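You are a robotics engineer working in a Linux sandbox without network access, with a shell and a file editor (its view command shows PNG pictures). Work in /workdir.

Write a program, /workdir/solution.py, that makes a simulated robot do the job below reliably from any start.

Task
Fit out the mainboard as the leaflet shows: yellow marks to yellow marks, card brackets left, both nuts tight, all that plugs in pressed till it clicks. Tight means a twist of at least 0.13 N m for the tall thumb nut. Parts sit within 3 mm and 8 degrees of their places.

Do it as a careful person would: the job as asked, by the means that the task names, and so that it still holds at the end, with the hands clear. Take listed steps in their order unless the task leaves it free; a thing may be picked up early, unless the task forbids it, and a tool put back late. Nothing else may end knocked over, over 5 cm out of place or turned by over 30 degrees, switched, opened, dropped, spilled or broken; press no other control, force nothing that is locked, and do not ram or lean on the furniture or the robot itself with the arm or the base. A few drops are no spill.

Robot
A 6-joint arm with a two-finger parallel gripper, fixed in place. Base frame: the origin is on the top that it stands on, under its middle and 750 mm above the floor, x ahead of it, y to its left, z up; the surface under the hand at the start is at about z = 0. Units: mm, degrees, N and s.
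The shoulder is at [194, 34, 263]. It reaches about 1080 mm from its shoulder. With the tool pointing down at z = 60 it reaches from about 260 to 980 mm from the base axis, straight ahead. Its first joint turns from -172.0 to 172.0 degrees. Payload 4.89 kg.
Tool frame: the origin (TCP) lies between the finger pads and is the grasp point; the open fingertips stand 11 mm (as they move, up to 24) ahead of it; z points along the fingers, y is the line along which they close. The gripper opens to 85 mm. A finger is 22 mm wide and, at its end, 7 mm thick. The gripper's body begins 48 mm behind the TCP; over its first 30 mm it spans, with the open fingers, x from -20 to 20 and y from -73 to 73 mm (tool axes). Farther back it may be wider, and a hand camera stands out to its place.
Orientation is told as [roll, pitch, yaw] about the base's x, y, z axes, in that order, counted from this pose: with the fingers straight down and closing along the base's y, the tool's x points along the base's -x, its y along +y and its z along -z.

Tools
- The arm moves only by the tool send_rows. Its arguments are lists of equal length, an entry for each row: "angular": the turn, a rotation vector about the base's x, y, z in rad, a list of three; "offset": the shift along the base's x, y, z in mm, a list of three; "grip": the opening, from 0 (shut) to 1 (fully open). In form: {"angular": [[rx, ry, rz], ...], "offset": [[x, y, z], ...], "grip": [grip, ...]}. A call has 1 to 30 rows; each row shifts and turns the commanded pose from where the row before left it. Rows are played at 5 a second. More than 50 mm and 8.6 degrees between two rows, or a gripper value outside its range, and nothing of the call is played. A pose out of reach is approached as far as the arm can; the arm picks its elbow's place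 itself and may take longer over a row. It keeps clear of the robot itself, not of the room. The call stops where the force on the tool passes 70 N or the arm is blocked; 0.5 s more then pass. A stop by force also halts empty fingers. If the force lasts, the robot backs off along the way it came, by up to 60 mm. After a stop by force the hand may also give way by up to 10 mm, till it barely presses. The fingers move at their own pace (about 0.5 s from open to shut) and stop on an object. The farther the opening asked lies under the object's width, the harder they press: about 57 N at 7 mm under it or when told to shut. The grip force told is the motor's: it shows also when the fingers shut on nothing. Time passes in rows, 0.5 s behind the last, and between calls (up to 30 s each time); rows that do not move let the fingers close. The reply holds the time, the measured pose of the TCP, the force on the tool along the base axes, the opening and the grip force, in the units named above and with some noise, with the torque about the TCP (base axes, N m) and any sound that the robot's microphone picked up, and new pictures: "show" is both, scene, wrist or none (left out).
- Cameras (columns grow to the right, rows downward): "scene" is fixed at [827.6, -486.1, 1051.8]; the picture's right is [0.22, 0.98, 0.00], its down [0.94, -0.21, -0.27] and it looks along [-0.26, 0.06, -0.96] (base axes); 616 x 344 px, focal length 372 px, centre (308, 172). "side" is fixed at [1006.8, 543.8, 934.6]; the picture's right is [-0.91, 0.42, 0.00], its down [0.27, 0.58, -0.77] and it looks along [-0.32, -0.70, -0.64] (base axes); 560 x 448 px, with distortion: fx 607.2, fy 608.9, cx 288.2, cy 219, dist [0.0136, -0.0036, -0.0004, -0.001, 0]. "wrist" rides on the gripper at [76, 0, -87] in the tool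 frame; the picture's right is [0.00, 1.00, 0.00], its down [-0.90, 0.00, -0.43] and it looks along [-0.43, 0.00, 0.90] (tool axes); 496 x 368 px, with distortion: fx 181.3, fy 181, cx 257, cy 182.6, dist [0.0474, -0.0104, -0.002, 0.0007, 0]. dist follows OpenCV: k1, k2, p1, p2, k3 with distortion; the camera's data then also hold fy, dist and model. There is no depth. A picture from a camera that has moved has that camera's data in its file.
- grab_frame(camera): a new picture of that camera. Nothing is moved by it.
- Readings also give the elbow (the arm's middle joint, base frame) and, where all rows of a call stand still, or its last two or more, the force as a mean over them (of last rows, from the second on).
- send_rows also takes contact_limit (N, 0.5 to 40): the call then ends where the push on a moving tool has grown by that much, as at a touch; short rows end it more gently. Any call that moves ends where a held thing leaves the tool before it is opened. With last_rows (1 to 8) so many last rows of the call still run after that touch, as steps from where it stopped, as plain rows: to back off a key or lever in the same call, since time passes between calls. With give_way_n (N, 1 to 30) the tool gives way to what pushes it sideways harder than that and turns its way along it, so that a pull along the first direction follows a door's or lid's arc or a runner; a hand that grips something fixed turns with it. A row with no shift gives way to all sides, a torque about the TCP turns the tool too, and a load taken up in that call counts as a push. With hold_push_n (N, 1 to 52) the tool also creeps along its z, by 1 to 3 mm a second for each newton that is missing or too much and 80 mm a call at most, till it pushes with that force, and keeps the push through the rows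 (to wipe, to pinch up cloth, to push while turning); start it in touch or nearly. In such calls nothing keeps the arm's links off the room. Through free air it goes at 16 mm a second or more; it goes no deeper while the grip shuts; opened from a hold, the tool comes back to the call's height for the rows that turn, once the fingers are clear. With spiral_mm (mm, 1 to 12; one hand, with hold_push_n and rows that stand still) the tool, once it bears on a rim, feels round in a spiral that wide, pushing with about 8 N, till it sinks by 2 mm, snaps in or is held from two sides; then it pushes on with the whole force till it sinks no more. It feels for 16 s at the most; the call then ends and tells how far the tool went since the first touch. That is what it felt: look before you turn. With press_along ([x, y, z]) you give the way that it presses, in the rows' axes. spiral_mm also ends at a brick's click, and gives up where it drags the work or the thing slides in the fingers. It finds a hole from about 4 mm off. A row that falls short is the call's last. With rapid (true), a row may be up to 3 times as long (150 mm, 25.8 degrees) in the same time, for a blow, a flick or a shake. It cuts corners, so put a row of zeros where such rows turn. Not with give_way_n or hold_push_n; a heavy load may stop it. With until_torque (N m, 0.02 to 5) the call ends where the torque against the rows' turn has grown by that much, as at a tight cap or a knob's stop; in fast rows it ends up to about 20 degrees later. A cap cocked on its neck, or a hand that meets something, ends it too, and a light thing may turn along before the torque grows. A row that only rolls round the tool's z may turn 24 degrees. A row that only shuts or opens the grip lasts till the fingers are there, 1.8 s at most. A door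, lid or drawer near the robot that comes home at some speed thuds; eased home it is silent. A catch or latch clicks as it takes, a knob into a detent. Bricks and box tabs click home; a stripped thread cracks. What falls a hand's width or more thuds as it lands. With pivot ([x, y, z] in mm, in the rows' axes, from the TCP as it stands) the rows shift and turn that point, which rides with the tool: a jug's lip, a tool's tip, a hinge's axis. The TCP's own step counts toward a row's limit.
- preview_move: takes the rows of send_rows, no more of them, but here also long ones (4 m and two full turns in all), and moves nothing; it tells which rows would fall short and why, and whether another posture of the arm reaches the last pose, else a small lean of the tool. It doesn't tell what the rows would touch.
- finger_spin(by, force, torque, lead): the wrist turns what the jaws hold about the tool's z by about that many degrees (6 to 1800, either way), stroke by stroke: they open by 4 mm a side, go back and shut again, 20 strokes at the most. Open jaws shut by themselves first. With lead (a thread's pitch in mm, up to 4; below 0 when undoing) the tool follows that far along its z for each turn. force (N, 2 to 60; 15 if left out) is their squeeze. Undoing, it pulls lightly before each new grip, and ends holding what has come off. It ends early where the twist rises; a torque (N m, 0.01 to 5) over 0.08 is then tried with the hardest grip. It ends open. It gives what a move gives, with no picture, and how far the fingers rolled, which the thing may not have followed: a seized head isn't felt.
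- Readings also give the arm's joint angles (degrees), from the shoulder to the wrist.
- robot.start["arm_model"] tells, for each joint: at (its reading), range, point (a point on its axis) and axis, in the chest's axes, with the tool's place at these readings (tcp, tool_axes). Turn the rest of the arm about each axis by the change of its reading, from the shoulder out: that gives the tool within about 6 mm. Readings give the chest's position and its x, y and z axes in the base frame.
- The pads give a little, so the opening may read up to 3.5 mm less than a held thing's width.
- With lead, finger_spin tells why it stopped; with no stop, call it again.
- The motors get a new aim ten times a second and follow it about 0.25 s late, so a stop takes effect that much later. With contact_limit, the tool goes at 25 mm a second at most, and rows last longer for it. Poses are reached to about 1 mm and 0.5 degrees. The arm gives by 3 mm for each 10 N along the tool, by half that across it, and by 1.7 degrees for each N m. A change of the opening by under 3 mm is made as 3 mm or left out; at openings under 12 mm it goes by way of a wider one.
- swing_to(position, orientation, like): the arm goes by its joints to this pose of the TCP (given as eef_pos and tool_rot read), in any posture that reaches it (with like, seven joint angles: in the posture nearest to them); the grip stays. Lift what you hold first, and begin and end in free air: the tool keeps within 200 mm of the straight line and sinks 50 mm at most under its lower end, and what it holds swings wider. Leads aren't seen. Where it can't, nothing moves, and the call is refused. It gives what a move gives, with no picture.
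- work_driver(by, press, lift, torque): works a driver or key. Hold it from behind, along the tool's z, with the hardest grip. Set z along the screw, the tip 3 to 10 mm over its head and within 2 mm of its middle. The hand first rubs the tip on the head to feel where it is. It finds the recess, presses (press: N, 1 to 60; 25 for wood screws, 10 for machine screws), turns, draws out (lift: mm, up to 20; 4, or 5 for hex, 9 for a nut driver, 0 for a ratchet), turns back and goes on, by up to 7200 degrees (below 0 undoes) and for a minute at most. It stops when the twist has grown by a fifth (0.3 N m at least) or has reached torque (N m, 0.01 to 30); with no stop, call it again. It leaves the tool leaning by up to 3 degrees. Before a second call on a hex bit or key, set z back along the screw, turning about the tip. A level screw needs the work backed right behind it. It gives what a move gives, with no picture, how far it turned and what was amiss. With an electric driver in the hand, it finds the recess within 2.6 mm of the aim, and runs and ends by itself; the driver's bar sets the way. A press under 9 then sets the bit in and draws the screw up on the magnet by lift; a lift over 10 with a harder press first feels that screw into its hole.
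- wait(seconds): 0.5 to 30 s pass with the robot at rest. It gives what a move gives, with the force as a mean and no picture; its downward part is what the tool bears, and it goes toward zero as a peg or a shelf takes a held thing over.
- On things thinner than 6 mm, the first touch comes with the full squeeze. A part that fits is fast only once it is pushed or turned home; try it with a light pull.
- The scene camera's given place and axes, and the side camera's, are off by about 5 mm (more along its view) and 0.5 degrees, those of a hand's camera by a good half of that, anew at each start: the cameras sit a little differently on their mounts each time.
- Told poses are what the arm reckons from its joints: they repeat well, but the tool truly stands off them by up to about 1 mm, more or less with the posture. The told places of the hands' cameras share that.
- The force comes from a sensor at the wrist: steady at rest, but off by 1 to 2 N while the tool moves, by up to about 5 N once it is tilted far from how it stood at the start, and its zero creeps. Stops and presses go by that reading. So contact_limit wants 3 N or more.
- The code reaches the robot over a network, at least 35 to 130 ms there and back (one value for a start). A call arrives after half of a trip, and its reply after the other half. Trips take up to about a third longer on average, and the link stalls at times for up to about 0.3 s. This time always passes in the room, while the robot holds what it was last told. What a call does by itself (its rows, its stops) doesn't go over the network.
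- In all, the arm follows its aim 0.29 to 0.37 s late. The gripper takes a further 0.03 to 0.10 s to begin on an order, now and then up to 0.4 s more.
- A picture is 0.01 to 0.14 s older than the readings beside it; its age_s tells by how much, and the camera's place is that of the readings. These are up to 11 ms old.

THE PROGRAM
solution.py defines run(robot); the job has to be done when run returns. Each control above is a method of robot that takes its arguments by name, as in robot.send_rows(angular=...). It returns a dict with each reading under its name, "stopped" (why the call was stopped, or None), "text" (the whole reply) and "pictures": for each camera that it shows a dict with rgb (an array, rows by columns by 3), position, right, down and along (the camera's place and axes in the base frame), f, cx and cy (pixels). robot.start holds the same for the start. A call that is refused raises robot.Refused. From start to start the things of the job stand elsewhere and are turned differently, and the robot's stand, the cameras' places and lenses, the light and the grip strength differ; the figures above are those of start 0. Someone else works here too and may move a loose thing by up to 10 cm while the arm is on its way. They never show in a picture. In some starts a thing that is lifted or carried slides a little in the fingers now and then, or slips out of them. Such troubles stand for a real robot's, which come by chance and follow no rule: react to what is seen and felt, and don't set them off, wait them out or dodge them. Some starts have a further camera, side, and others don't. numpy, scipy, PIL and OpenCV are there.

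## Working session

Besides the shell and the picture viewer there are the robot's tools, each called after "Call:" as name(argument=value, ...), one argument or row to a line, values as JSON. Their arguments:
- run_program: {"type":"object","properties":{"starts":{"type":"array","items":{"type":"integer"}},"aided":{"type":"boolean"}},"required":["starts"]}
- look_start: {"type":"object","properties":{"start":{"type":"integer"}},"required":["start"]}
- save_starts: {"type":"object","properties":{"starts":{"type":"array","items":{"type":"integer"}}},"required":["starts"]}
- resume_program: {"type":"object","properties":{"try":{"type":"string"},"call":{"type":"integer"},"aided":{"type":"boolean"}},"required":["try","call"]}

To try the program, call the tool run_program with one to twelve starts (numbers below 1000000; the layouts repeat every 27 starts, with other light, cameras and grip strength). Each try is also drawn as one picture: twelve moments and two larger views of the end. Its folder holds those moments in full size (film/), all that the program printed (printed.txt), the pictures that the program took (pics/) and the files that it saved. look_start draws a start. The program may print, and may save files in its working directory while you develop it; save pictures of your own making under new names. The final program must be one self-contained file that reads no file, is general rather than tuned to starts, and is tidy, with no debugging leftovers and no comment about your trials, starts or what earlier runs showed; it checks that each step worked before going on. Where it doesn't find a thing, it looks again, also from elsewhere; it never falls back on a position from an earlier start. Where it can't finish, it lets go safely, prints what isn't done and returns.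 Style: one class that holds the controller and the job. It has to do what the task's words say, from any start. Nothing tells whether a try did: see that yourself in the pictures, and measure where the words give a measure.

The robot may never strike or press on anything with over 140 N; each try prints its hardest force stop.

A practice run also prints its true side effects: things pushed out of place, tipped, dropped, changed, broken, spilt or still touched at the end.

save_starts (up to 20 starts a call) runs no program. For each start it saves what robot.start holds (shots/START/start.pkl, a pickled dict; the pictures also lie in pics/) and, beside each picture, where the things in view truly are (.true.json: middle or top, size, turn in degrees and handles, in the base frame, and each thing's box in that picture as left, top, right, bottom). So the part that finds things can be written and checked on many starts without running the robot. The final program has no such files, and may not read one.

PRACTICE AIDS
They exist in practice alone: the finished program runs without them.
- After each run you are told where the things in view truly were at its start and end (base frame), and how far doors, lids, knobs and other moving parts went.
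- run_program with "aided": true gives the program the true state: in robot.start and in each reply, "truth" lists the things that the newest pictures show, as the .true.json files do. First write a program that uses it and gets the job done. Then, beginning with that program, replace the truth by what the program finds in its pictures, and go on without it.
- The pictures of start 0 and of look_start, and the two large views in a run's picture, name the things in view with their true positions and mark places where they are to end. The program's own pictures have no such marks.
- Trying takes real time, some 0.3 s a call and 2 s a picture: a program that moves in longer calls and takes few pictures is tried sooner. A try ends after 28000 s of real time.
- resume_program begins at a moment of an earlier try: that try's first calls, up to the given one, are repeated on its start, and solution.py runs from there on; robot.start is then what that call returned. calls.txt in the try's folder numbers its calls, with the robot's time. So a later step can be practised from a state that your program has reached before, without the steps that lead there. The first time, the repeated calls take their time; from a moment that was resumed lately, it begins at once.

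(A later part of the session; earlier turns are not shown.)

```bash
cd /workdir && head -250 src/g_handling.py
```

```text
    # ------------------------------------------------------------ planning

    def room_around(self, tool, grip, part):
        """The clearance of the fingers beside a part, both open and shut."""
        return min(self.room_for(tool, opening, part, reach=6) for opening in (grip.width, grip.opening))

    def grips(self, part, pose, purpose, finger_gap=FINGER_GAP):
        """Ways to take a part that lies at a pose, to mount, stand or lay it."""
        gap, up = part.kind.gap, pose[2, :3]
        for grip in pinches(part.kind, up, purpose):
            grip.opening = min(grip.width + 2 * finger_gap, FULL_OPENING)
            for rise in (0.1, 0.4, 1, 2, 3, None):
                tool = pose @ grip.pose
                grip.room = self.room_around(tool, grip, part)
                if rise is None or not -12 < grip.room < gap:
                    break
                grip.pose = backed_off(grip.pose, up, gap - grip.room + rise)
            area = len(pad_contact(part.model, grip.pose, grip.width)) / 4 if grip.room >= gap else 0
            if (area > 3.5 and posture(self.base, shift(z=HOVER) @ tool).spare > 8
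                    and parting(part.model, hand(round(grip.opening)), grip.pose) > 1.5):
                swing = abs(posture(self.base, tool).roll - posture(self.base, self.tool).roll)
                grip.merit += min(grip.room, 4) + 1.5 * np.log(min(area, 100)) - swing / 400
                yield grip

    def tips_room(self, part, pose, grips, finger_gap):
        """The clearance of the fingertips alone, for many grips at once."""
        tips = [carry(grip.pose, [(x, side * (grip.width / 2 + y), fingertip(grip.width)) for side in PAIR
                                  for x in (-11, 0, 11) for y in (0, finger_gap + 7)]) for grip in grips]
        return self.gaps(carry(pose, np.reshape(tips, (-1, 3))), part, 4).reshape(-1, 12).min(1)

    def rough_grips(self, part, finger_gap):
        """Ways to lift a part out of where it lies, the best first."""
        found = sorted(clamps(part.kind, part.pose[2, :3]), key=lambda grip: -grip.merit)
        for grip in compress(found, self.tips_room(part, part.pose, found, finger_gap) > 0.4):
            grip.opening = min(grip.width + 2 * finger_gap, FULL_OPENING)
            tool = part.pose @ grip.pose
            grip.room = self.room_around(tool, grip, part)
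            if grip.room > 0.4 and self.way_out(tool, grip.opening).room > 0.4:
                grip.merit += min(grip.room, 3) / 2
                yield grip

    def best_plan(self, part, grips, goals, then=()):
        """The best pair of a grip and one of the goals, as poses of the part, that go with it.

        then: purposes for one of which the part can be taken again from there.
        """
        best, outlooks = None, {}

        def leads_on(pose):
            key = tuple(np.round(np.r_[carry(pose, part.model.middle) / 5, 4 * pose[:3, 2],
                                       4 * pose[:3, 0] * bool(part.kind.ways)]))
            if key not in outlooks and len(outlooks) < 24:
                outlooks[key] = any(self.can_take(part, pose, purpose) for purpose in then)
            return outlooks.get(key)

        for grip in sorted(grips, key=lambda grip: -grip.merit):
            for goal in goals(grip):
                if best and best.merit >= grip.merit + goal.merit - 0.05:
                    break
                tool = goal.pose @ grip.pose
                arm = posture(self.base, shift(z=HOVER) @ tool)
                if arm.spare < 8 or abs(arm.roll) > goal.roll:
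                    continue
                room = self.room_around(tool, grip, part)
                merit = grip.merit + goal.merit + min(room - goal.room, 0)
                if room > 0.4 and (best is None or merit > best.merit) and (not then or leads_on(goal.pose)):
                    best = Record(grip=grip, goal=goal, merit=merit)
        return best

    def can_take(self, part, pose, purpose):
        grips = self.grips(part, pose, purpose)
        return any(self.plan_mounting(part, [grip]) if purpose == "mount" else True for grip in grips)

    def free_seats(self, kind):
        taken = [part.seat for part in self.parts if part.kind is kind and part.seat is not None]
        return [seat for seat in kind.seats if all(length((seat - other)[:3, 3]) > 5 for other in taken)]

    def plan_mounting(self, part, grips):
        """A plan to put the part into a free seat, the first one if that can be."""
        kind = part.kind
        goals = [Record(pose=shift(z=kind.proud) @ self.board.pose @ seat @ spin, seat=seat @ spin,
                        merit=-4 * number, room=4, roll=100 if kind is NUT else 160)
                 for number, seat in enumerate(self.free_seats(kind)) for spin in spins(kind)]
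        return self.best_plan(part, grips, lambda grip: goals)

    def free_spots(self, part):
        """The best few places on the mat to put a part down, each with its merit."""
        grid = np.stack(np.meshgrid(np.arange(-450, 451, 5), np.arange(-230, 151, 5), [0]), -1)[:, :, 0]
        grid = carry(self.mat, grid)
        low, high = (5 * ndimage.distance_transform_edt(np.pad(self.gaps(
            grid.reshape(-1, 3) + z * UP, part, 12).reshape(grid.shape[:2]) > 8.5, 1))[1:-1, 1:-1]
                     for z in (9, 32))
        merits = (np.minimum(high, 110) / 35 + np.minimum(low, 60) / 40 - length(grid - centre(part)) / 250
                  - np.maximum(length((grid - self.base)[..., :2]) - EASY_REACH, 0) / 50)
        merits[low < min(part.model.half.min() + 12, 30)] = -np.inf
        spots = []
        while len(spots) < 8 and np.isfinite(merits.max()):
            index = np.unravel_index(merits.argmax(), merits.shape)
            spots.append((merits[index], grid[index]))
            merits[length(grid - grid[index]) < 35] = -np.inf
        return spots

    def room_to_fall(self, part, pose):
        """The share of the ground that is free mat, where a thin part may topple to."""
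        if not part.kind.bladed:
            return 1.0
        way = unit(pose[:3, np.argmin(part.model.half)] * (1, 1, 0))
        foot = carry(pose, part.model.middle) * (1, 1, 0) + UP * (self.mat[2, 3] + 10)
        points = foot + np.outer(np.linspace(-2, 2, 13) * part.model.radius, way)
        on_mat = distance(MAT.solids, carry(inverse(self.mat), points)) < 10.1
        return float(np.mean(on_mat & (self.gaps(points, part, 12) > 9)))

    def plan_setting_down(self, part, grips, then=()):
        """A plan to leave the part on a free spot of the mat."""
        model, spots = part.model, self.free_spots(part)

        def goals(grip):
            level = np.eye(4)
            level[:3, :3] = Rotation.align_vectors([UP], [grip.top])[0].as_matrix()
            level = level @ shift(*-model.middle)
            lowest = min(carry(level, model.corners)[:, 2].min(),
                         carry(level @ grip.pose, finger_corners(grip.width))[:, 2].min() - 1)
            poses = [(merit, place(*spot - lowest * UP, yaw) @ level)
                     for merit, spot in spots for yaw in range(0, 360, 30)]
            ranked = sorted(((merit + 4 * self.room_to_fall(part, pose), pose) for merit, pose in poses),
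                            key=lambda entry: -entry[0])
            return (Record(pose=pose, seat=None, merit=merit, room=1, roll=160) for merit, pose in ranked
                    if self.gaps(carry(pose, model.skin) + 6 * UP, part, 8).min() > 5.5)

        return self.best_plan(part, sorted(grips, key=lambda grip: -grip.merit)[:12], goals, then)

    def plan_for(self, part):
        """The next move for a part: into its seat if it can be, else a step toward that, if any."""
        steps = [("lay", "mount")] if part.kind.bladed else [("stand", "mount"), ("lay", "stand")]
        for purpose, *then in [("mount",)] + steps:
            for finger_gap in (FINGER_GAP, LEAST_GAP):
                grips = self.grips(part, part.pose, purpose, finger_gap)
                if plan := (self.plan_mounting(part, grips) if purpose == "mount"
                            else self.plan_setting_down(part, grips, then)):
                    return plan
        for finger_gap in (FINGER_GAP, LEAST_GAP):
            grips = [grip for grip in islice(self.rough_grips(part, finger_gap), 12) if grip.merit > 0]
            for then in (["mount"] + [step[0] for step in steps], ()):
                if plan := self.plan_setting_down(part, grips, then):
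                    return plan
        return None

    def plan_shove(self, part):
        """Where the shut fingers start and how far they go, to push a hemmed-in part into the open."""
        points = carry(part.pose, part.kind.dense)
        grips = sorted(clamps(part.kind, part.pose[2, :3]), key=lambda grip: -grip.merit)[::8]
        merits, pushes = np.array([grip.merit for grip in grips]), []
        for yaw in heading(part.pose[:3, np.argmax(part.model.half)]) + np.arange(0, 360, 30):
            way, best = turn("z", yaw)[:3, 0], Record(merit=-9.0, yaw=yaw, far=10)
            for far in range(10, 51, 10):
                moved = shift(*way * far) @ part.pose
                if self.gaps(carry(moved, part.model.skin) + 2.5 * UP, part, 2).min() < -1:
                    break
                free = self.tips_room(part, moved, grips, FINGER_GAP) > 0.8
                merit = np.log(np.exp(merits[free]).sum() + 0.01) - far / 100
                inland = -distance(MAT.solids, carry(inverse(self.mat) @ moved, part.model.middle) * (1, 1, 0))
                if merit > best.merit and inland > -30:
                    best = Record(merit=merit, yaw=yaw, far=far)
            pushes.append(best)
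        plans = []
        for push in sorted(pushes, key=lambda push: -push.merit):
            step = turn("z", push.yaw)[:3, 0] * (push.far + 6)
            for tool in pushers(points, push.yaw):
                if (self.room_for(tool, 0, reach=3) > 0.8 and self.way_out(tool, 0).room > 0.8
                        and all(self.room_for(shift(*step * share) @ tool, 0, part, reach=3) > 0.4
                                for share in (0.25, 0.5, 0.75))):
                    plans.append(Record(tool=tool, step=step))
                    break
            if len(plans) > part.shoves // 2:
                break
        if not plans:
            raise Setback("there is no way to get at it")
        return plans[part.shoves // 2 % len(plans)]

    # ------------------------------------------------------------ handling

    def pick(self, part, grip):
        """Takes a part, after a last look at it from between the fingers."""
        self.opening = min(grip.opening + 22, FULL_OPENING)
        approach = inverse(part.pose) @ self.way_out(part.pose @ grip.pose, grip.opening).end
        fit = search([self.look_from(part.pose @ approach)], part.model, [part.pose], lattice(2, 0.5),
                     [1, 1, 0.3, 0.5, 0.5, 1.5], self.others(part))
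        part.last_seen = part.pose
        if fit.merit > SURE - 0.05:
            part.pose = keep_roll(part, fit.pose, bool(part.kind.play))
        elif not part.confirmed:
            part.confirmed = self.inspect(part, part.pose) > 0
            raise Setback("it is not where it was")
        part.confirmed = part.pressed = False
        above, tool = part.pose @ approach, part.pose @ grip.pose
        feeling = 1.5 if part.kind.proud and grip.room < 0.7 else 0.0
        self.opening = grip.opening
        self.follow([above] * 3 + self.line(above, shift(z=-feeling) @ tool, 4.5), contact_limit=6)
        if length(self.tool[:3, 3] - tool[:3, 3]) > 2.2 + feeling:
            self.glide(above)
            self.inspect(part, part.pose)
            raise Setback("the fingers met something")
        self.set_opening((min(grip.width, 2 * part.model.half.min()) if grip.rough else grip.width) - 9)
        if grip.rough and self.width > self.opening + 2:
            grip.width = self.width
        self.held, part.grip = part, grip
        miss, closing = difference(grip.pose, inverse(part.pose) @ self.tool), grip.pose[:3, 1]
        miss = np.r_[miss[:3] - closing * (miss[:3] @ closing), closing * (miss[3:] @ closing)]
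        part.in_hand = inverse(nudged(grip.pose, miss))
        part.pivot = UP * (fingertip(grip.width) - 3) if grip.rough else pad_contact(
            part.model, grip.pose, grip.width).mean(0) * (1, 0, 1)
        if not self.holds(part):
            part.duds.append(centre(part))
            raise Setback("the grip has the wrong width")
        self.move(self.line(self.aim, shift(z=HOVER) @ self.aim, 12))

    def holds(self, part):
        return self.width > 0.8 and -3.5 < self.width - part.grip.width < 2.5

    def release(self):
        """Opens the fingers and draws them clear."""
        part = self.held
        part.pose = part.last_seen = self.tool @ part.in_hand
        self.set_opening(part.grip.opening + max(self.width - part.grip.width, 0))
        self.held = None
        self.move(self.line(self.aim, self.way_out(self.aim, self.opening).end, 10))

    def set_down(self, part, pose):
        rough = part.grip.rough
        self.look_in_hand(shift(z=20 + 10 * rough) @ pose @ inverse(part.in_hand), 1.0 + rough)
        self.move(self.line(self.aim, shift(z=8 + 10 * rough) @ pose @ inverse(part.in_hand), 10))
        self.lower(45, 3.5)
        self.release()
        ground = centre(part) * (1, 1, 0) + UP * self.mat[2, 3]
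        if not self.inspect(part, resting_on(part.model, part.pose, ground), known=not rough):
            raise Setback("it did not stay where it was put")

    def shove(self, part):
        plan, before = self.plan_shove(part), centre(part)
        part.shoves, part.pressed = part.shoves + 1, False
        self.opening = 0.0
        self.travel(self.way_out(plan.tool, 0).end)
        if not self.glide(plan.tool, 4.5, contact_limit=5)["stopped"]:
            start = self.tool
            self.glide(shift(*plan.step) @ self.aim, 4.5, contact_limit=12)
            part.pose = shift(*(self.tool - start)[:3, 3] - 5 * unit(plan.step)) @ part.pose
            self.glide(shift(*-3 * unit(plan.step)) @ self.aim)
        self.glide(self.way_out(self.aim, 0).end, 10)
        part.last_seen = part.pose
```

```bash
cd /workdir && tail -n +251 src/g_handling.py; cat hook.py x4.py
```

```text
        if self.inspect(part, part.pose) and length(centre(part) - before) < 3:
            part.duds.append(before)
            part.pose = None

    def miss(self, part, goal):
        """How far the held part stands off a pose."""
        return (self.tool @ part.in_hand - goal)[:3, 3]

    def line_up(self, part, goal):
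        """Brings the held part to a pose, anew while it stands off it to the side."""
        tool = goal @ inverse(part.in_hand)
        self.move(self.line(self.aim, tool, 10))
        for _ in range(3):
            if length(self.miss(part, goal)[:2]) > 0.35:
                self.move([shift(2, 2, 1) @ tool, tool])

    def insert(self, part, seat):
        """Lowers the held part into a seat by sight and feel, till it is safe to let go of it."""
        kind = part.kind
        for attempt, veer in enumerate((0, 0, 2, -2, 0)):
            above = shift(z=kind.mouth + 13) @ self.board.pose @ seat @ inverse(part.in_hand)
            slack = 1.0 if lean(above) < 150 else 0.6 if attempt else 0.3
            goal = self.board_in(self.look_in_hand(above, slack)) @ seat
            self.tare = self.force
            self.line_up(part, shift(z=kind.mouth + 3) @ goal @ turn("z", veer * kind.play))
            inside = self.feel_in(part, goal, 3 + min(attempt, 2))
            if kind.clicks and not kind.proud and -4 < self.miss(part, goal)[2] < kind.mouth + 5:
                inside = self.press_in(part, goal, inside, kind.stiff or attempt == 4)
            if self.clicked:
                return
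            if not self.holds(part):
                raise Setback("it left the fingers")
            if inside:
                return
            rise = kind.mouth + 13 - self.miss(part, goal)[2]
            self.move(self.line(self.aim, shift(z=max(rise, 5)) @ self.aim, 10))
        raise Setback("it would not go in")

    def feel_in(self, part, goal, spiral):
        """Goes down till the part bears, feels round where it bears on a rim, and tells if it is in."""
        kind = part.kind
        for _ in range(3):
            self.lower(self.miss(part, goal)[2] + 6, 4)
            height = self.miss(part, goal)[2]
            if (kind.inside - 3 * kind.clicks < height < kind.mouth + 5
                    and not kind.proud and not self.clicked):
                self.push(9, spiral_mm=spiral)
            if not kind.inside < self.miss(part, goal)[2] < height - 1 or kind.clicks:
                break
        return -4 < self.miss(part, goal)[2] < kind.inside

    def press_in(self, part, goal, inside, hard):
        """Pushes the held part home, and tells whether it may be let go though it has not clicked.

        The fan can run along the heat sink, and clicks only near the middle. A plug whose turn is in
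        doubt is tried at several.
        """
        start, along = self.tool, goal[:3, 1]
        tries = [start]
        if part.kind is FAN and inside:
            tries = [shift(*along * (run - self.miss(part, goal) @ along)) @ start for run in (0, 1.5, -1.5)]
        elif part.kind.play:
            tries += [nudged(start, np.r_[np.zeros(5), share * part.kind.play], (start @ part.in_hand)[:3, 3])
                      for share in (0.5, -0.5, 1, -1)]
        for tool in tries:
            if not self.clicked and tool is not start:
                self.glide(tool)
            if not self.clicked:
                self.push(28, 6)
        inside = hard and not self.clicked and (inside or self.is_caught())
        if inside and part.kind.stiff:
            self.push(42, 6)
        return inside

    def is_caught(self):
        """Whether the held part is stopped both ways along the closing line, as it is in a slot."""
        start, stops = self.aim, []
        for side in PAIR:
            aside = start @ shift(y=3 * side)
            stops.append(self.glide(aside, 1.0, contact_limit=3.5)["stopped"])
            self.glide(start)
        return all(stops)

    def tighten(self, part, goal):
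        """Runs a nut down till the torque rises, and tells how far it was turned."""
        turned = 0.0
        for _ in range(7):
            reading = self.note(self.robot.finger_spin(by=1800, force=15, torque=NUT_TORQUE,
                                                       lead=THREAD_PITCH))
            self.aim, self.opening = self.tool, self.width
            turned += abs(reading.get("fingers rolled", 0))
            if "torque" in str(reading["stopped"]):
                return turned
            if self.width < part.grip.width - 4:
                break
            spin = turn("z", heading((inverse(goal) @ self.tool @ part.in_hand)[:3, 0]))
            self.glide(shift(z=2) @ goal @ spin @ inverse(part.in_hand))
        raise Setback("it did not get tight")

    def press_home(self, part):
        """Presses on the middle of a part with the fingers shut, and tells how high it still stands.

        A flat part that lies on the rim of its seat is slid round under them till it drops in.
        """
        kind = part.kind
        top = max(solid.middle[2] + solid.half[2] for solid in part.model.solids
                  if (np.abs(solid.middle) < solid.half)[:2].all())
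        along = np.argmax(part.model.half[:2])

        def merit(tool):
            swing = abs(posture(self.base, tool).roll - posture(self.base, self.tool).roll)
            crosswise = kind.bladed * abs(tool[:3, 1] @ part.pose[:3, along])
            return min(self.room_for(tool, 0, part), 2) + crosswise - swing / 400

        def height():
            return self.tool[2, 3] - tool[2, 3]

        tool = max((part.pose @ shift(z=top + fingertip(0)) @ aimed(yaw) for yaw in range(0, 360, 90)),
                   key=merit)
        self.opening = 0.0
        self.travel(shift(z=kind.mouth + 13) @ tool)
        self.tare = self.force
        for attempt, force in enumerate((30, 50, 50) if kind.stiff else (30, 30, 42)):
            if not self.lower(height() + 4, 4) or (not kind.clicks and height() < LEVEL_WITHIN):
                break
            if kind.proud and height() > LEVEL_WITHIN and (attempt or not kind.clicks):
                self.push(9, spiral_mm=2 + attempt)
            if kind.clicks and not self.clicked:
                self.push(force, 7)
            if self.clicked:
                break
        left = height()
        self.move(self.line(self.aim, shift(z=HOVER) @ self.aim))
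        return left

    def mount_part(self, part, seat):
        self.insert(part, seat)
        turned = self.tighten(part, self.board.pose @ seat) if part.kind is NUT else 0
        self.release()
        self.make_sure(part, seat, turned)

    def make_sure(self, part, seat, turned=0.0):
        """Presses a part that has been let go of into its seat if need be, and checks that it is home."""
        kind = part.kind
        part.pose, height = self.board.pose @ seat, 0.0
        if not self.clicked and (kind.clicks or kind.proud):
            height = self.press_home(part)
        if kind.clicks:
            home = self.clicked
        else:
            home = turned > 1000 or abs(height) < 1.5 * LEVEL_WITHIN and self.sits(part, seat)
        if not home:
            self.inspect(part, self.board.pose @ seat, known=True)
            raise Setback("it is not home")
        part.seat, part.pose = seat, self.board.pose @ seat

    def let_go(self):
        """After a setback: puts down whatever is still in the fingers, and gets the hand clear."""
        part = self.held
        if part and self.holds(part):
            self.glide(self.lifted(self.aim, self.aim[2, 3] + 20), 10)
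            part.pose = self.tool @ part.in_hand
            top = UP if lean(part.pose) < 30 else part.pose[2, :3]
            grip = Record(**vars(part.grip) | dict(pose=inverse(part.in_hand), top=top))
            with suppress(Setback, self.robot.Refused):
                if plan := self.plan_setting_down(part, [grip]):
                    self.set_down(part, plan.goal.pose)
        if self.held:
            if self.holds(part):
                self.lower(200, 4)
            self.set_opening(max(part.grip.opening, self.width + 2 * LEAST_GAP))
            self.held, part.pose, part.last_seen = None, None, self.tool @ part.in_hand
        self.glide(self.lifted(self.aim, max(self.aim[2, 3], self.mat[2, 3] + 130)), 20)

    # ------------------------------------------------------------ the job

    def advance(self, part):
        """Takes a part one move nearer to its seat."""
        if part.pose is None:
            self.find_again(part)
        kind, self.clicked = part.kind, False
        if kind.proud and not part.pressed and is_at(kind, part.pose, self.board.pose @ kind.seats[0], 5, 15):
            part.pressed = True
            return self.make_sure(part, kind.seats[0])
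        if not (plan := self.plan_for(part)):
            return self.shove(part)
        self.pick(part, plan.grip)
        if plan.goal.seat is None:
            return self.set_down(part, plan.goal.pose)
        return self.mount_part(part, plan.goal.seat)

    def install(self, part):
        """Mounts a part, starting over from where it lies after each setback."""
        trouble = "it never came to lie right"
        for _ in range(ATTEMPTS):
            try:
                self.advance(part)
            except (Setback, self.robot.Refused) as setback:
                trouble = setback
                self.let_go()
            if part.seat is not None:
                return
        raise Setback(f"the {part.kind.name} could not be fitted: {trouble}")

    def work(self):
        try:
            self.get_bearings()
            for part in self.parts:
                self.install(part)
        except (Setback, self.robot.Refused) as setback:
            left = [part.kind.name for part in self.parts if part.seat is None]
            print(f"Stopped, as {setback}. Not fitted: {', '.join(left) or 'any of the parts'}.")
        self.glide(self.lifted(self.aim, max(self.aim[2, 3], 260)))


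def run(robot):
    MainboardJob(robot).work()
# dev only: records views, logs fits and stops, keeps the job's state for resuming
import pickle, time, json, os, traceback
VIEWS=[]; T0=time.time(); LOGF=open('log.txt','w'); CALLS=[0]; CLOCK=[0]; JOB=[None]
def L(*a):
    print(f'[{CALLS[0]} {CLOCK[0]:.0f}s]',*a,file=LOGF,flush=True)
def desc(T): return f"{np.round(T[:3,3],2)} yaw {heading(T[:3,0]):.1f} lean {lean(T):.1f}"
def dd(a,b): return np.round(difference(a,b),2).tolist()
np.set_printoptions(suppress=True,linewidth=200)
def mname(m): return ([k.name for k in LEAFLET_ORDER if k.model is m]+['board' if m is BOARD else 'other'])[0]
def rel():
    j=JOB[0]; P=getattr(j,'_place',None)
    if P is None or not j.held: return ''
    d=difference(P,j.tool@j.held.in_hand); return f'REL {d[:3].round(2)} {d[3:].round(1)}'
class Spy:
    def __init__(s,r): s.r=r; s.start=r.start; s.Refused=r.Refused; s.truth=r.start.get('truth')
    def __getattr__(s,n):
        def call(**k):
            CALLS[0]+=1
            try: r=getattr(s.r,n)(**k)
            except s.Refused as e: L('REFUSED',n,e); raise
            CLOCK[0]=r.get('clock',0)
            o={a:b for a,b in k.items() if a not in('angular','offset','grip','show','press_along')}
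            extra={a:b for a,b in r.items() if a not in s.start and a not in('stopped','text','pictures','truth')}
            if 'eef_pos' in r and (o or r.get('stopped') or extra):
                JOB[0].note(r); L('  ',n if n!='send_rows' else '',o,'->',r.get('stopped'),rel() or r['eef_pos'],'F',r['wrist_force'],'T',r['ft_torque'],'w',r['grip_width'],extra or '')
                if n=='finger_spin': L(r['text'][:600].replace('\n',' | '))
            if r.get('truth'): s.truth=r['truth']
            s.last=r
            return r
        return call
_look=MainboardJob.look_from
def _hooked(self,tool):
    v=_look(self,tool); VIEWS.append(dict(tag=getattr(self,'tag',''),told=v.told,pose=v.pose,tool=v.tool,width=self.width,focal=v.focal,centre=v.centre,distortion=v.distortion,image=cv2.imencode('.png',np.clip(v.image,0,255).astype(np.uint8))[1],call=CALLS[0],poses=[p.pose for p in self.parts],board=self.board.pose,mat=self.mat,truth=self.robot.truth)); v.number=len(VIEWS)-1
    return v
MainboardJob.look_from=_hooked
FITS=[]; DEPTH=[0]
_search,_fit=search,fit_edges
def _logfit(w,views,model,start,f):
    ns=[getattr(v,'number',-1) for v in views]; FITS.append(dict(kind=mname(model),views=ns,pose=f.pose,start=start,score=f.score,merit=getattr(f,'merit',None),who=w))
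    L('    ',w,len(FITS)-1,mname(model),'v',ns[:4],f'score {f.score:.2f} seen {f.seen:.0f}',f'merit {f.merit:.2f} e{f.edges:.2f} c{f.colours:.2f}' if hasattr(f,'merit') else '',dd(start@shift(*model.middle),f.pose@shift(*model.middle)),f'lean {lean(f.pose):.1f}')
def search(views,model,poses,*a,**k):
    DEPTH[0]+=1
    try: f=_search(views,model,poses,*a,**k)
    finally: DEPTH[0]-=1
    if not DEPTH[0]: _logfit('search',views,model,poses[0],f)
    return f
def fit_edges(views,model,pose,*a,**k):
    f=_fit(views,model,pose,*a,**k)
    if not DEPTH[0]: _logfit('fit',views,model,pose,f)
    return f
_cal=calibrate
def calibrate(*a):
    DEPTH[0]+=1; c=_cal(*a); DEPTH[0]-=1; L('calibrated',round(c.score,2),dd(np.eye(4),c.mount),desc(c.pose)); return c
def _trace(name,show,after=None):
    f=getattr(MainboardJob,name)
    def g(self,*a,**k):
        if show: L('>',name,show(self,*a,**k))
        r=f(self,*a,**k)
        if after: L('<',name,after(self,r,*a,**k))
        return r
    setattr(MainboardJob,name,g)
def tru(j,p):
    t=[t for t in j.robot.truth or [] if t['name']==p.kind.name]
    if not t or p.pose is None: return ''
    t=min(t,key=lambda t:length(t['centre']-centre(p))); return f"TRUE-EST {(t['centre']-centre(p)).round(1)} tilt {t['tilt']} yaw {t['yaw']} (est {heading(p.pose[:3,0]):.0f})"
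def _ins(j,p,seat): j._place=j.board.pose@seat; return ''
def _rel(j): s=rel(); j._place=None; return s+f' w {j.width}'
_trace('pick',lambda j,p,g:f'{p.kind.name} at {carry(inverse(j.mat),centre(p)).round(1)} lean {lean(p.pose):.0f} tilt {180-lean(p.pose@g.pose):.0f} area {len(pad_contact(p.model,g.pose,g.width))/4:.0f} room {g.room:.1f}',lambda j,r,p,g:f'w {j.width} of {g.width} {tru(j,p)}')
_trace('set_down',lambda j,p,P:f'at {carry(inverse(j.mat),P[:3,3]).round(1)} lean {lean(P):.0f} w {j.width}')
_trace('mount_part',lambda j,p,s:f'tilt {180-lean(j.board.pose@s@inverse(p.in_hand)):.0f} w {j.width} seat {s[:2,3]} spin {heading(s[:3,0]):.0f}')
_trace('insert',_ins); _trace('release',_rel); _trace('press_home',lambda j,p:f'seat z {p.pose[2,3]:.2f} top+tip {p.pose[2,3]+p.model.corners[:,2].max()+fingertip(0):.2f}',lambda j,r,p:f'height {r:.2f} clicked {j.clicked}')
_trace('line_up',None,lambda j,r,p,g:rel()); _trace('let_go',lambda j:f'held {j.held and j.held.kind.name} w {j.width}'); _trace('find_again',lambda j,p:p.kind.name)
_trace('sits',None,lambda j,r,p,s:f'{r} clicked {j.clicked} {tru(j,p)}'); _trace('is_caught',None,lambda j,r:r); _trace('tighten',None,lambda j,r,*a:r)
_trace('inspect',lambda j,p,P,known=False:f'{p.kind.name} at {carry(inverse(j.mat)@P,p.model.middle).round(1)} lean {lean(P):.0f} known {known}',lambda j,r,p,*a,**k:f'{r} '+(f'lean {lean(p.pose):.0f} '+tru(j,p) if r else ''))
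_fih=fit_in_hand
def fit_in_hand(view,model,pose,*a,**k):
    DEPTH[0]+=1
    try: f=_fih(view,model,pose,*a,**k)
    finally: DEPTH[0]-=1
    _logfit('inhand',[view],model,pose,f); return f
_psu=plus_side_up
def plus_side_up(views,pose):
    r=_psu(views,pose); L('plus side up',lean(r)<90); return r
_init=Setback.__init__
def _sb(self,*a): L('SETBACK',*a); _init(self,*a)
Setback.__init__=_sb
_ji=MainboardJob.__init__
def _jinit(self,robot): JOB[0]=self; _ji(self,Spy(robot))
MainboardJob.__init__=_jinit
def save_state(j):
    d={k:v for k,v in j.__dict__.items() if k not in('robot','parts','fixtures','board','held','tool','width','force')}
    d['_parts']=[{k:v for k,v in p.__dict__.items() if k not in('kind','model')}|{'name':p.kind.name} for p in j.parts]; d['_board']=j.board.pose
    d['_held']=[k for k,p in enumerate(j.parts) if p is j.held]
    os.makedirs('states',exist_ok=True); pickle.dump(d,open(f'states/{CALLS[0]}.pkl','wb')); L('STATE',CALLS[0],f'wall {time.time()-T0:.0f}s cpu {time.process_time():.0f}s')
def load_state(j,f):
    d=pickle.load(open(f,'rb')); K={k.name:k for k in LEAFLET_ORDER}; CALLS[0]=int(os.path.basename(f)[:-4])
    j.parts=[Record(kind=K[p['name']],model=K[p['name']].model,**{k:v for k,v in p.items() if k!='name'}) for p in d.pop('_parts')]; j.board.pose=d.pop('_board')
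    for k in d.pop('_held'): j.held=j.parts[k]
    j.__dict__.update(d); j.furnish(j.mat)
def save_views(extra=None):
    pickle.dump(dict(views=VIEWS,extra=extra,fits=FITS),open('views.pkl','wb'))
ATTEMPTS=6
def run(robot):
    j=MainboardJob(robot)
    try:
        j.get_bearings(); save_state(j)
        for p in j.parts: L('STOCK',p.kind.name,None if p.pose is None else desc(inverse(j.mat)@p.pose))
        for p in j.parts:
            L('=====',p.kind.name)
            try: j.install(p)
            except Setback as e:
                print('FAILED',e)
                try: j.let_go()
                except Setback: pass
            save_state(j); save_views()
        j.glide(j.lifted(j.aim,260))
    except Exception: L(traceback.format_exc()); print(traceback.format_exc()[-600:])
    save_views()
```

```bash
cd /workdir && for f in t25.py phys.py dr.py off.py fuzz.py t14.py lg.py sv.py sf.py; do echo "#### $f"; cat $f; done
```

```text
#### t25.py
"t25.py NAMES STRIDE SURVEY...: recovery chains from stored landings, with physics for releases and pushes"
from dr import *
def push(j,p,plan):
    W=World(j,p,0); W.put(p.pose); d=W.d; T0=plan.tool
    d.qpos[7:]=np.r_[T0[:3,3]/1000,quat(T0)]; d.mocap_quat[0]=quat(T0); n=int(length(plan.step)/25*1000)
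    for k in range(n):
        d.mocap_pos[0]=(T0[:3,3]+plan.step*k/n)/1000; mujoco.mj_step(W.m,d)
        if np.abs(d.efc_force[:3]).max()>12: break
    return drop(j,p,W.pose())
def chain(j,p,most=7):
    o=''; p.shoves=0; rng=np.random.default_rng(1)
    for k in range(most):
        k=p.kind
        if k.proud and is_at(k,p.pose,j.board.pose@k.seats[0],5,15): return True,o+' press'
        plan=j.plan_for(p)
        if not plan:
            try: plan=j.plan_shove(p)
            except Setback: return False,o+' NOWAY'
            c=centre(p); p.shoves+=1; p.pose=upright(p.kind,push(j,p,plan)); o+=f' P{length(plan.step):.0f}/{length(centre(p)-c):.0f}'; continue
        g=plan.grip; a,b=p.pose@g.pose,plan.goal.pose@g.pose; j.tool=j.aim=b
        w='M' if plan.goal.seat is not None else 'R' if g.rough else 'S'
        o+=f' {w}[{180-lean(a):.0f}>{180-lean(b):.0f}'+(f' m{g.merit:.1f}]' if g.rough else f' a{len(pad_contact(p.model,g.pose,g.width))/4:.0f}]')
        if j.way_out(a,g.opening).room<.3: o+='!in'
        if w=='M': return True,o
        p.pose=upright(p.kind,drop(j,p,plan.goal.pose,w=rng.normal(0,.02,3))); o+=f'L{lean(p.pose):.0f}'
    return False,o+' LOOP'
if __name__=='__main__':
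    names=[n for n in sys.argv[1].split(',') if n]; st=int(sys.argv[2])
    for n,(key,j,p) in enumerate(cases(names,[int(a) for a in sys.argv[3:]])):
        if n%st: continue
        t=time.time(); h=f'{key} {p.kind.name[:7]} {where(j,p)} L{lean(p.pose):.0f}'; ok,o=chain(j,p); print('ok ' if ok else 'BAD',h,o,f'{time.time()-t:.0f}s',flush=True)
#### phys.py
"one loose part among fixed things, built from my own models"
import mujoco
from dev import *
def quat(P): q=Rotation.from_matrix(P[:3,:3]).as_quat(); return np.r_[q[3],q[:3]]
S=lambda a:' '.join(f'{x:.6f}' for x in a)
def geoms(solids,extra=''):
    o=''
    for s in solids:
        m,h=s.middle/1000,s.half/1000
        if h.min()<1e-4: continue
        if s.bore is None or (s.round and s.bore[0]<4): o+=f'<geom type="{"cylinder" if s.round else "box"}" pos="{S(m)}" size="{S(h[1:] if s.round else h)}" {extra}/>'
        elif s.round:
            b=s.bore[0]/1000
            for a in np.arange(12)*np.pi/6: o+=f'<geom type="box" pos="{S(m+(h[0]+b)/2*np.array([np.cos(a),np.sin(a),0]))}" euler="0 0 {np.degrees(a)}" size="{S(((h[0]-b)/2,h[0]*.26,h[2]))}" {extra}/>'
        else:
            b=s.bore/1000
            for k in (0,1):
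                for sd in (1,-1):
                    mm,hh=m.copy(),h.copy(); mm[k]+=sd*(h[k]+b[k])/2; hh[k]=(h[k]-b[k])/2; o+=f'<geom type="box" pos="{S(mm)}" size="{S(hh)}" {extra}/>'
    return o
class World:
    def __init__(s,j,p,fingers=None):
        x='<mujoco><option timestep="0.001" cone="elliptic" impratio="3"/><default><geom friction="0.6 0.003 0.0002" condim="6" solref="0.004 1" density="1500"/></default><worldbody><geom type="plane" size="3 3 1" pos="0 0 %f"/>'%((j.mat[2,3]-6)/1000)
        for t in j.fixtures+j.parts:
            if t is p or t.pose is None: continue
            so=t.model.solids
            if t.model is BOARD: so=so+[box(243,243,-8,-1.6)]
            x+=f'<body pos="{S(t.pose[:3,3]/1000)}" quat="{S(quat(t.pose))}">{geoms(so)}</body>'
        x+=f'<body name="p"><freejoint/>{geoms(p.model.solids)}</body>'
        if fingers is not None:
            x+='<body name="m" mocap="true"/><body name="h" gravcomp="1"><freejoint/>'+geoms(hand(round(fingers)).solids[:4],'friction="1.0 0.005 0.0002" density="20000"')+'</body></worldbody><equality><weld body1="m" body2="h" solref="-15000 -250" solimp="0.95 0.95 0.001"/></equality></mujoco>'
        else: x+='</worldbody></mujoco>'
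        s.m=mujoco.MjModel.from_xml_string(x); s.d=mujoco.MjData(s.m)
    def put(s,P,v=(0,0,0),w=(0,0,0)):
        s.d.qpos[:7]=np.r_[P[:3,3]/1000,quat(P)]; s.d.qvel[:6]=np.r_[np.array(v)/1000,P[:3,:3].T@np.array(w,float)]
    def pose(s):
        q=s.d.qpos; P=shift(*q[:3]*1000); P[:3,:3]=Rotation.from_quat(np.r_[q[4:7],q[3]]).as_matrix(); return P
    def settle(s,t=3):
        for k in range(int(t*5)):
            mujoco.mj_step(s.m,s.d,200)
            if k>1 and np.abs(s.d.qvel[:3]).max()<2e-4 and np.abs(s.d.qvel[3:6]).max()<.02: break
        return s.pose()
def drop(j,p,P,v=(0,0,0),w=(0,0,0)):
    W=World(j,p); W.put(P,v,w); return W.settle()
#### dr.py
"access to the stored landings"
import t11
from phys import *
from collections import Counter,defaultdict
JOBS={}
def cases(names=(),svs=(0,1,2,3,4,5,7,9)):
    for sv in svs:
        for k,c in enumerate(pickle.load(open(f'tmp/drops_{sv}.pkl','rb'))):
            if sv not in JOBS: JOBS[sv]=t11.scene(SURVEYS[sv])
            j=JOBS[sv]; p=j.parts[c['n']]
            if names and not any(n in p.kind.name for n in names): continue
            for q,P,s in zip(j.parts,c['poses'],c['seats']): q.pose,q.seat=P,s
            p.pose=upright(p.kind,c['pose']); j.aim=j.tool=c['tool']; j.held=None
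            yield f'{sv}.{k}',j,p
def case(key):
    for k,j,p in cases(svs=[int(key.split('.')[0])]):
        if k==key: return j,p
def where(j,p):
    c=carry(inverse(j.mat),centre(p)); b=carry(inverse(j.board.pose),centre(p)); low=carry(inverse(j.mat)@p.pose,p.model.corners)[:,2].min()
    return 'board' if np.abs(b[:2]).max()<135 else 'table' if low<-2 else 'mat' if low<2 else 'holder'
def slant(p): return np.degrees(np.arccos(np.abs(p.pose[2,:3]).max())) if p.kind.ways and not p.kind.play else abs(wrap(lean(p.pose),90))
#### off.py
from dev import *
import os
START=load('009_start0')[1]['start']
def state(d,call=None):
    fs=sorted(glob.glob(f'/workdir/runs/{d}/states/*.pkl'),key=lambda f:int(os.path.basename(f)[:-4]))
    f=fs[-1] if call is None else [f for f in fs if int(os.path.basename(f)[:-4])>=call][0]
    s=pickle.load(open(f,'rb')); K={k.name:k for k in LEAFLET_ORDER}; j=MainboardJob(Record(start=START))
    j.parts=[Record(kind=K[p['name']],model=K[p['name']].model,**{k:v for k,v in p.items() if k!='name'}) for p in s.pop('_parts')]; j.board.pose=s.pop('_board'); s.pop('_held')
    j.__dict__.update(s); j.furnish(j.mat); j.tool=j.aim; return j
def part(j,name): return [p for p in j.parts if name in p.kind.name and p.seat is None][0]
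#### fuzz.py
"fuzz.py SURVEY SEED: whole job on a kinematic stand-in with random outcomes, to shake out plain errors"
import t11, dev, traceback, faulthandler, os
faulthandler.dump_traceback_later(int(os.environ.get("TO",380)),exit=True)
from dev import *
rng=np.random.default_rng(int(sys.argv[2])); BAD=float(sys.argv[3]) if len(sys.argv)>3 else .15
j=t11.scene(SURVEYS[int(sys.argv[1])]); start=j.robot.start
class Refused(Exception): pass
class Fake:
    Refused=Refused
    def __init__(s): s.start=start; s.o={k:v for k,v in start.items() if k!='pictures'}; s.T=j.tool.copy(); s.calls=0; s.rows=0; s.w=85
    def out(s,show='none',**k):
        R=s.T@inverse(aimed(0)); r=dict(s.o,eef_pos=s.T[:3,3].tolist(),tool_rot=Rotation.from_matrix(R[:3,:3]).as_euler('xyz',degrees=True).tolist(),grip_width=s.w,stopped=None,pictures={}); r.update(k)
        if show=='wrist':
            p=dict(start['pictures']['wrist']); p['position']=carry(s.T,CAMERA_SPOT)
            for n,a in (('right',(0,1,0)),('down',(-.9,0,-.43)),('along',(-.43,0,.9))): p[n]=s.T[:3,:3]@unit(np.array(a,float))
            r['pictures']={'wrist':p}
        return r
    def send_rows(s,angular,offset,grip,show='none',**k):
        assert 1<=len(grip)<=30; s.calls+=1; stopped=None; extra={}
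        n=len(grip)
        if 'contact_limit' in k and k['contact_limit']!=6 and rng.random()>BAD/2: n=max(n-2,1); stopped='stopped: the force changed'
        if k.get('contact_limit')==6 and rng.random()<BAD/2: n=max(n-3,1); stopped='stopped: the force changed'
        if j.held and rng.random()<BAD/20: stopped='the held thing left the tool'; s.lost=True
        for a,o in list(zip(angular,offset))[:n]:
            assert np.linalg.norm(o)<=50 and np.degrees(np.linalg.norm(a))<8.6,(a,o)
            s.T=nudged(s.T,np.r_[o,np.degrees(a)]); s.rows+=1
        assert 0<=grip[-1]<=1
        s.w=grip[-1]*85
        f=sys._getframe(2)
        if f.f_code.co_name=='set_opening' and f.f_back.f_code.co_name=='pick': s.lost=rng.random()<BAD/2; s.hw=f.f_back.f_locals['grip'].width
        if s.w<getattr(s,'hw',0) and not s.lost and (j.held or f.f_back.f_code.co_name=='pick'): s.w=s.hw-1
        if 'hold_push_n' in k and 'spiral_mm' not in k and rng.random()>BAD*3: extra['heard']='snap'
        return s.out(show,stopped=stopped,**extra)
    def finger_spin(s,**k): s.w=30; return s.out(stopped='torque' if rng.random()<.5 else None,**{'fingers rolled':900})
j.robot=Fake()
def fit(views,model,pose,*a,**k):
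    g=.8 if rng.random()>BAD/2 else .2
    return Record(pose=pose,score=g,merit=g,rank=g,seen=100,edges=g,colours=g)
G=dev.__dict__; G['fit_edges']=fit; G['fit_in_hand']=fit; G['search']=lambda v,m,poses,*a,**k:fit(v,m,poses[0])
G['plus_side_up']=lambda v,p:p
j.bare_board=np.zeros((173,448)); j.find_board=lambda:None
_ins=MainboardJob.inspect
def look_for(lost,views):
    for p in lost:
        p.pose=j.mat; sp=j.free_spots(p)[0][1]; P=resting_poses(p.kind,sp); _ins(j,p,P[rng.integers(len(P))])
j.look_for=look_for
si=Setback.__init__
def sb(s,*a): print('(',*a,')',end=' ',flush=True); si(s,*a)
Setback.__init__=sb
for p in j.parts:
    t=time.time(); print(p.kind.name,end=': ')
    try: j.install(p)
    except Setback: pass
    print(f'calls {j.robot.calls} rows {j.robot.rows} {time.time()-t:.0f}s',flush=True)
#### t14.py
from dev import *
import dev
CAL=pickle.load(open('cal.pkl','rb'))
for d in [SURVEYS[int(k)] for k in sys.argv[1:]]:
    V,x=load(d); mount,B,M=CAL[d]; t0=time.time()
    j=MainboardJob(Record(start=x['start'])); j.furnish(M); j.look_at=lambda *a:V[0]; j.find_board(); j.board.pose=B; j.furnish(M); V=V[5:]
    for v in V: v.pose=v.told@mount; v.image=np.float32(v.image*j.gain)
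    j.bare_board = odd_map(V, j.mat, j.board.pose, j.others()).on_board
    j.parts = [Record(kind=kind, model=kind.model, pose=j.mat @ home if kind.homes else None,seat=None, last_seen=None, confirmed=False, pressed=False, shoves=0, duds=[]) for kind in LEAFLET_ORDER for home in kind.homes or kind.seats]
    N=[]
    def insp(p,pose): p.pose=upright(p.kind,pose); N.append(p.kind.name[:3]); return .7
    j.inspect=insp; j.take_stock(V)
    old=pickle.load(open(f'tmp/{d}.pkl','rb')); o=''
    for p in j.parts:
        if p.pose is None: o+=f' MISSING {p.kind.name};'; continue
        ds=[length(carry(P,p.model.middle)-centre(p)) for q,P in zip(j.parts,old) if q.kind is p.kind and P is not None]
        if not ds or min(ds)>3: o+=f' {p.kind.name} at {carry(inverse(M),centre(p)).round()} lean {lean(p.pose):.0f} d={np.round(ds)};'
    print(d,f'{time.time()-t0:.0f}s',N,o,flush=True)
#### lg.py
"lg.py RUNGLOB PATTERN [level]: compact log of the sections whose title matches; level 0 key lines, 1 with fits, 2 all"
import sys,re,glob
lev=int(sys.argv[3]) if len(sys.argv)>3 else 1; lim=int(sys.argv[4]) if len(sys.argv)>4 else 10**6
def short(l):
    l=re.sub(r""",? ?'stopped in row \d+': .*$""",'',l.rstrip()); l=re.sub(r"'the tool went since the first touch': \[[^\]]*\],?",'',l)
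    l=re.sub(r"""\{?,? ?"joints allow a turn[^\]]*\]\}?""",'',l); l=re.sub(r"\{?'mean force': \[[^\]]*\],?",'',l)
    l=re.sub(r"stopped in row (\d+): the force on the tool changed.*?got",r'TOUCH',l); l=re.sub(r"stopped in row \d+: it sank and bears.*?measured one",'SANK',l)
    l=re.sub(r"; the commanded pose.*?(measured one|tool got)",'',l); l=l.replace("'contact_limit'",'cl').replace("'hold_push_n'",'push').replace("'spiral_mm'",'sp').replace('-> None','').replace("'heard'",'HEARD')
    l=re.sub(r' T \[[^\]]*\]','',l); l=re.sub(r'(\d\.\d)\d+(?=[ ,\]}])',r'\1',l) if 'score' not in l else re.sub(r'\[[^\]v]*,[^\]]*,[^\]]*,[^\]]*,[^\]]*,[^\]]*\]',lambda m:re.sub(r'(\d\.\d)\d+',r'\1',m.group(0)),l)
    l=re.sub(r'^\[(\d+) \d+s\]',r'\1',l); l=re.sub(r' +',' ',l).replace(', ',',').replace('[ ','[').replace(' ]',']').replace('score ','s').replace('merit ','m').replace('seen ','n').replace('search ','#')
    l=l.replace('{cl: 4} -> TOUCH','touch').replace('REL ','').replace('known True','K').replace('known False','').replace('TRUE-EST','TE').replace('-0.0','0').replace('-0. ','0 ').replace('0.0','0').replace('clicked','cl')
    return l.rstrip(' ,}')
for f in sorted(glob.glob(f'/workdir/runs/{sys.argv[1]}/log.txt')):
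    on=sys.argv[2]=='start'; print('#####',f.split('/')[-2]); n=0
    for l in open(f):
        if '=====' in l: on=re.search(sys.argv[2],l.split('=====')[1]) is not None; n=0
        if not on: continue
        if lev<2 and (l.split('] ',1)[-1].startswith('clock') or re.search(r'\]\s+\{\} -> None',l) and 'heard' not in l or 'STATE' in l or '> insert' in l or re.search(r'fit \d+ board',l) or '< pick' in l or '> release' in l or '> let_go' in l or '> mount_part' in l or ("{'contact_limit': 6} -> None" in l)): continue
        if lev<1 and re.search(r'\]\s+(search|fit) \d',l): continue
        n+=1
        if n<=lim: print(short(l)[:200])
#### sv.py
"sv.py out cols half run:view,view@x,y,z ... : crops of views around a point in the mat's frame"
from dev import *
ims=[]
for a in sys.argv[4:]:
    d,rest=a.split(':'); ks,pt=rest.split('@'); d=glob.glob(f'runs/{d}')[0][5:]; V,x=load(d)
    for k in ks.split(','):
        v=V[int(k)]; p=carry(v.mat,[float(q) for q in pt.split(',')])
        ims.append(label(overlay(v,[],p,float(sys.argv[3]),size=int(1280/int(sys.argv[2]))),f'{d[4:]} v{k}'))
grid(ims,int(sys.argv[2]),f'v/{sys.argv[1]}.png')
#### sf.py
"sf.py out cols run:fit[,fit..] ... : overlay of fits (magenta = fitted, red = start with suffix s, none with suffix n)"
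from dev import *
import dev
ims=[]
for a in sys.argv[3:]:
    d,ks=a.split(':'); d=glob.glob(f'runs/{d}')[0][5:]; V,x=load(d); F=dev.FITS
    for k in ks.split(','):
        vi=0
        if '.' in k: k,vi=k.split('.'); vi=int(vi)
        mode=k[-1] if k[-1] in 'sn' else ''; f=F[int(k.rstrip('sn'))]; m=([q.model for q in LEAFLET_ORDER if q.name==f['kind']]+[BOARD])[0]; v=V[f['views'][vi]]
        P=f['start'] if mode=='s' else f['pose']
        ims.append(label(overlay(v,[] if mode=='n' else [(m,P)],carry(f['start'] if mode else P,m.middle),m.radius*1.3+5,size=int(1280/int(sys.argv[2]))),f"{d[4:]} {k} {f['score']:.2f}"))
grid(ims,int(sys.argv[2]),f'v/{sys.argv[1]}.png')
```

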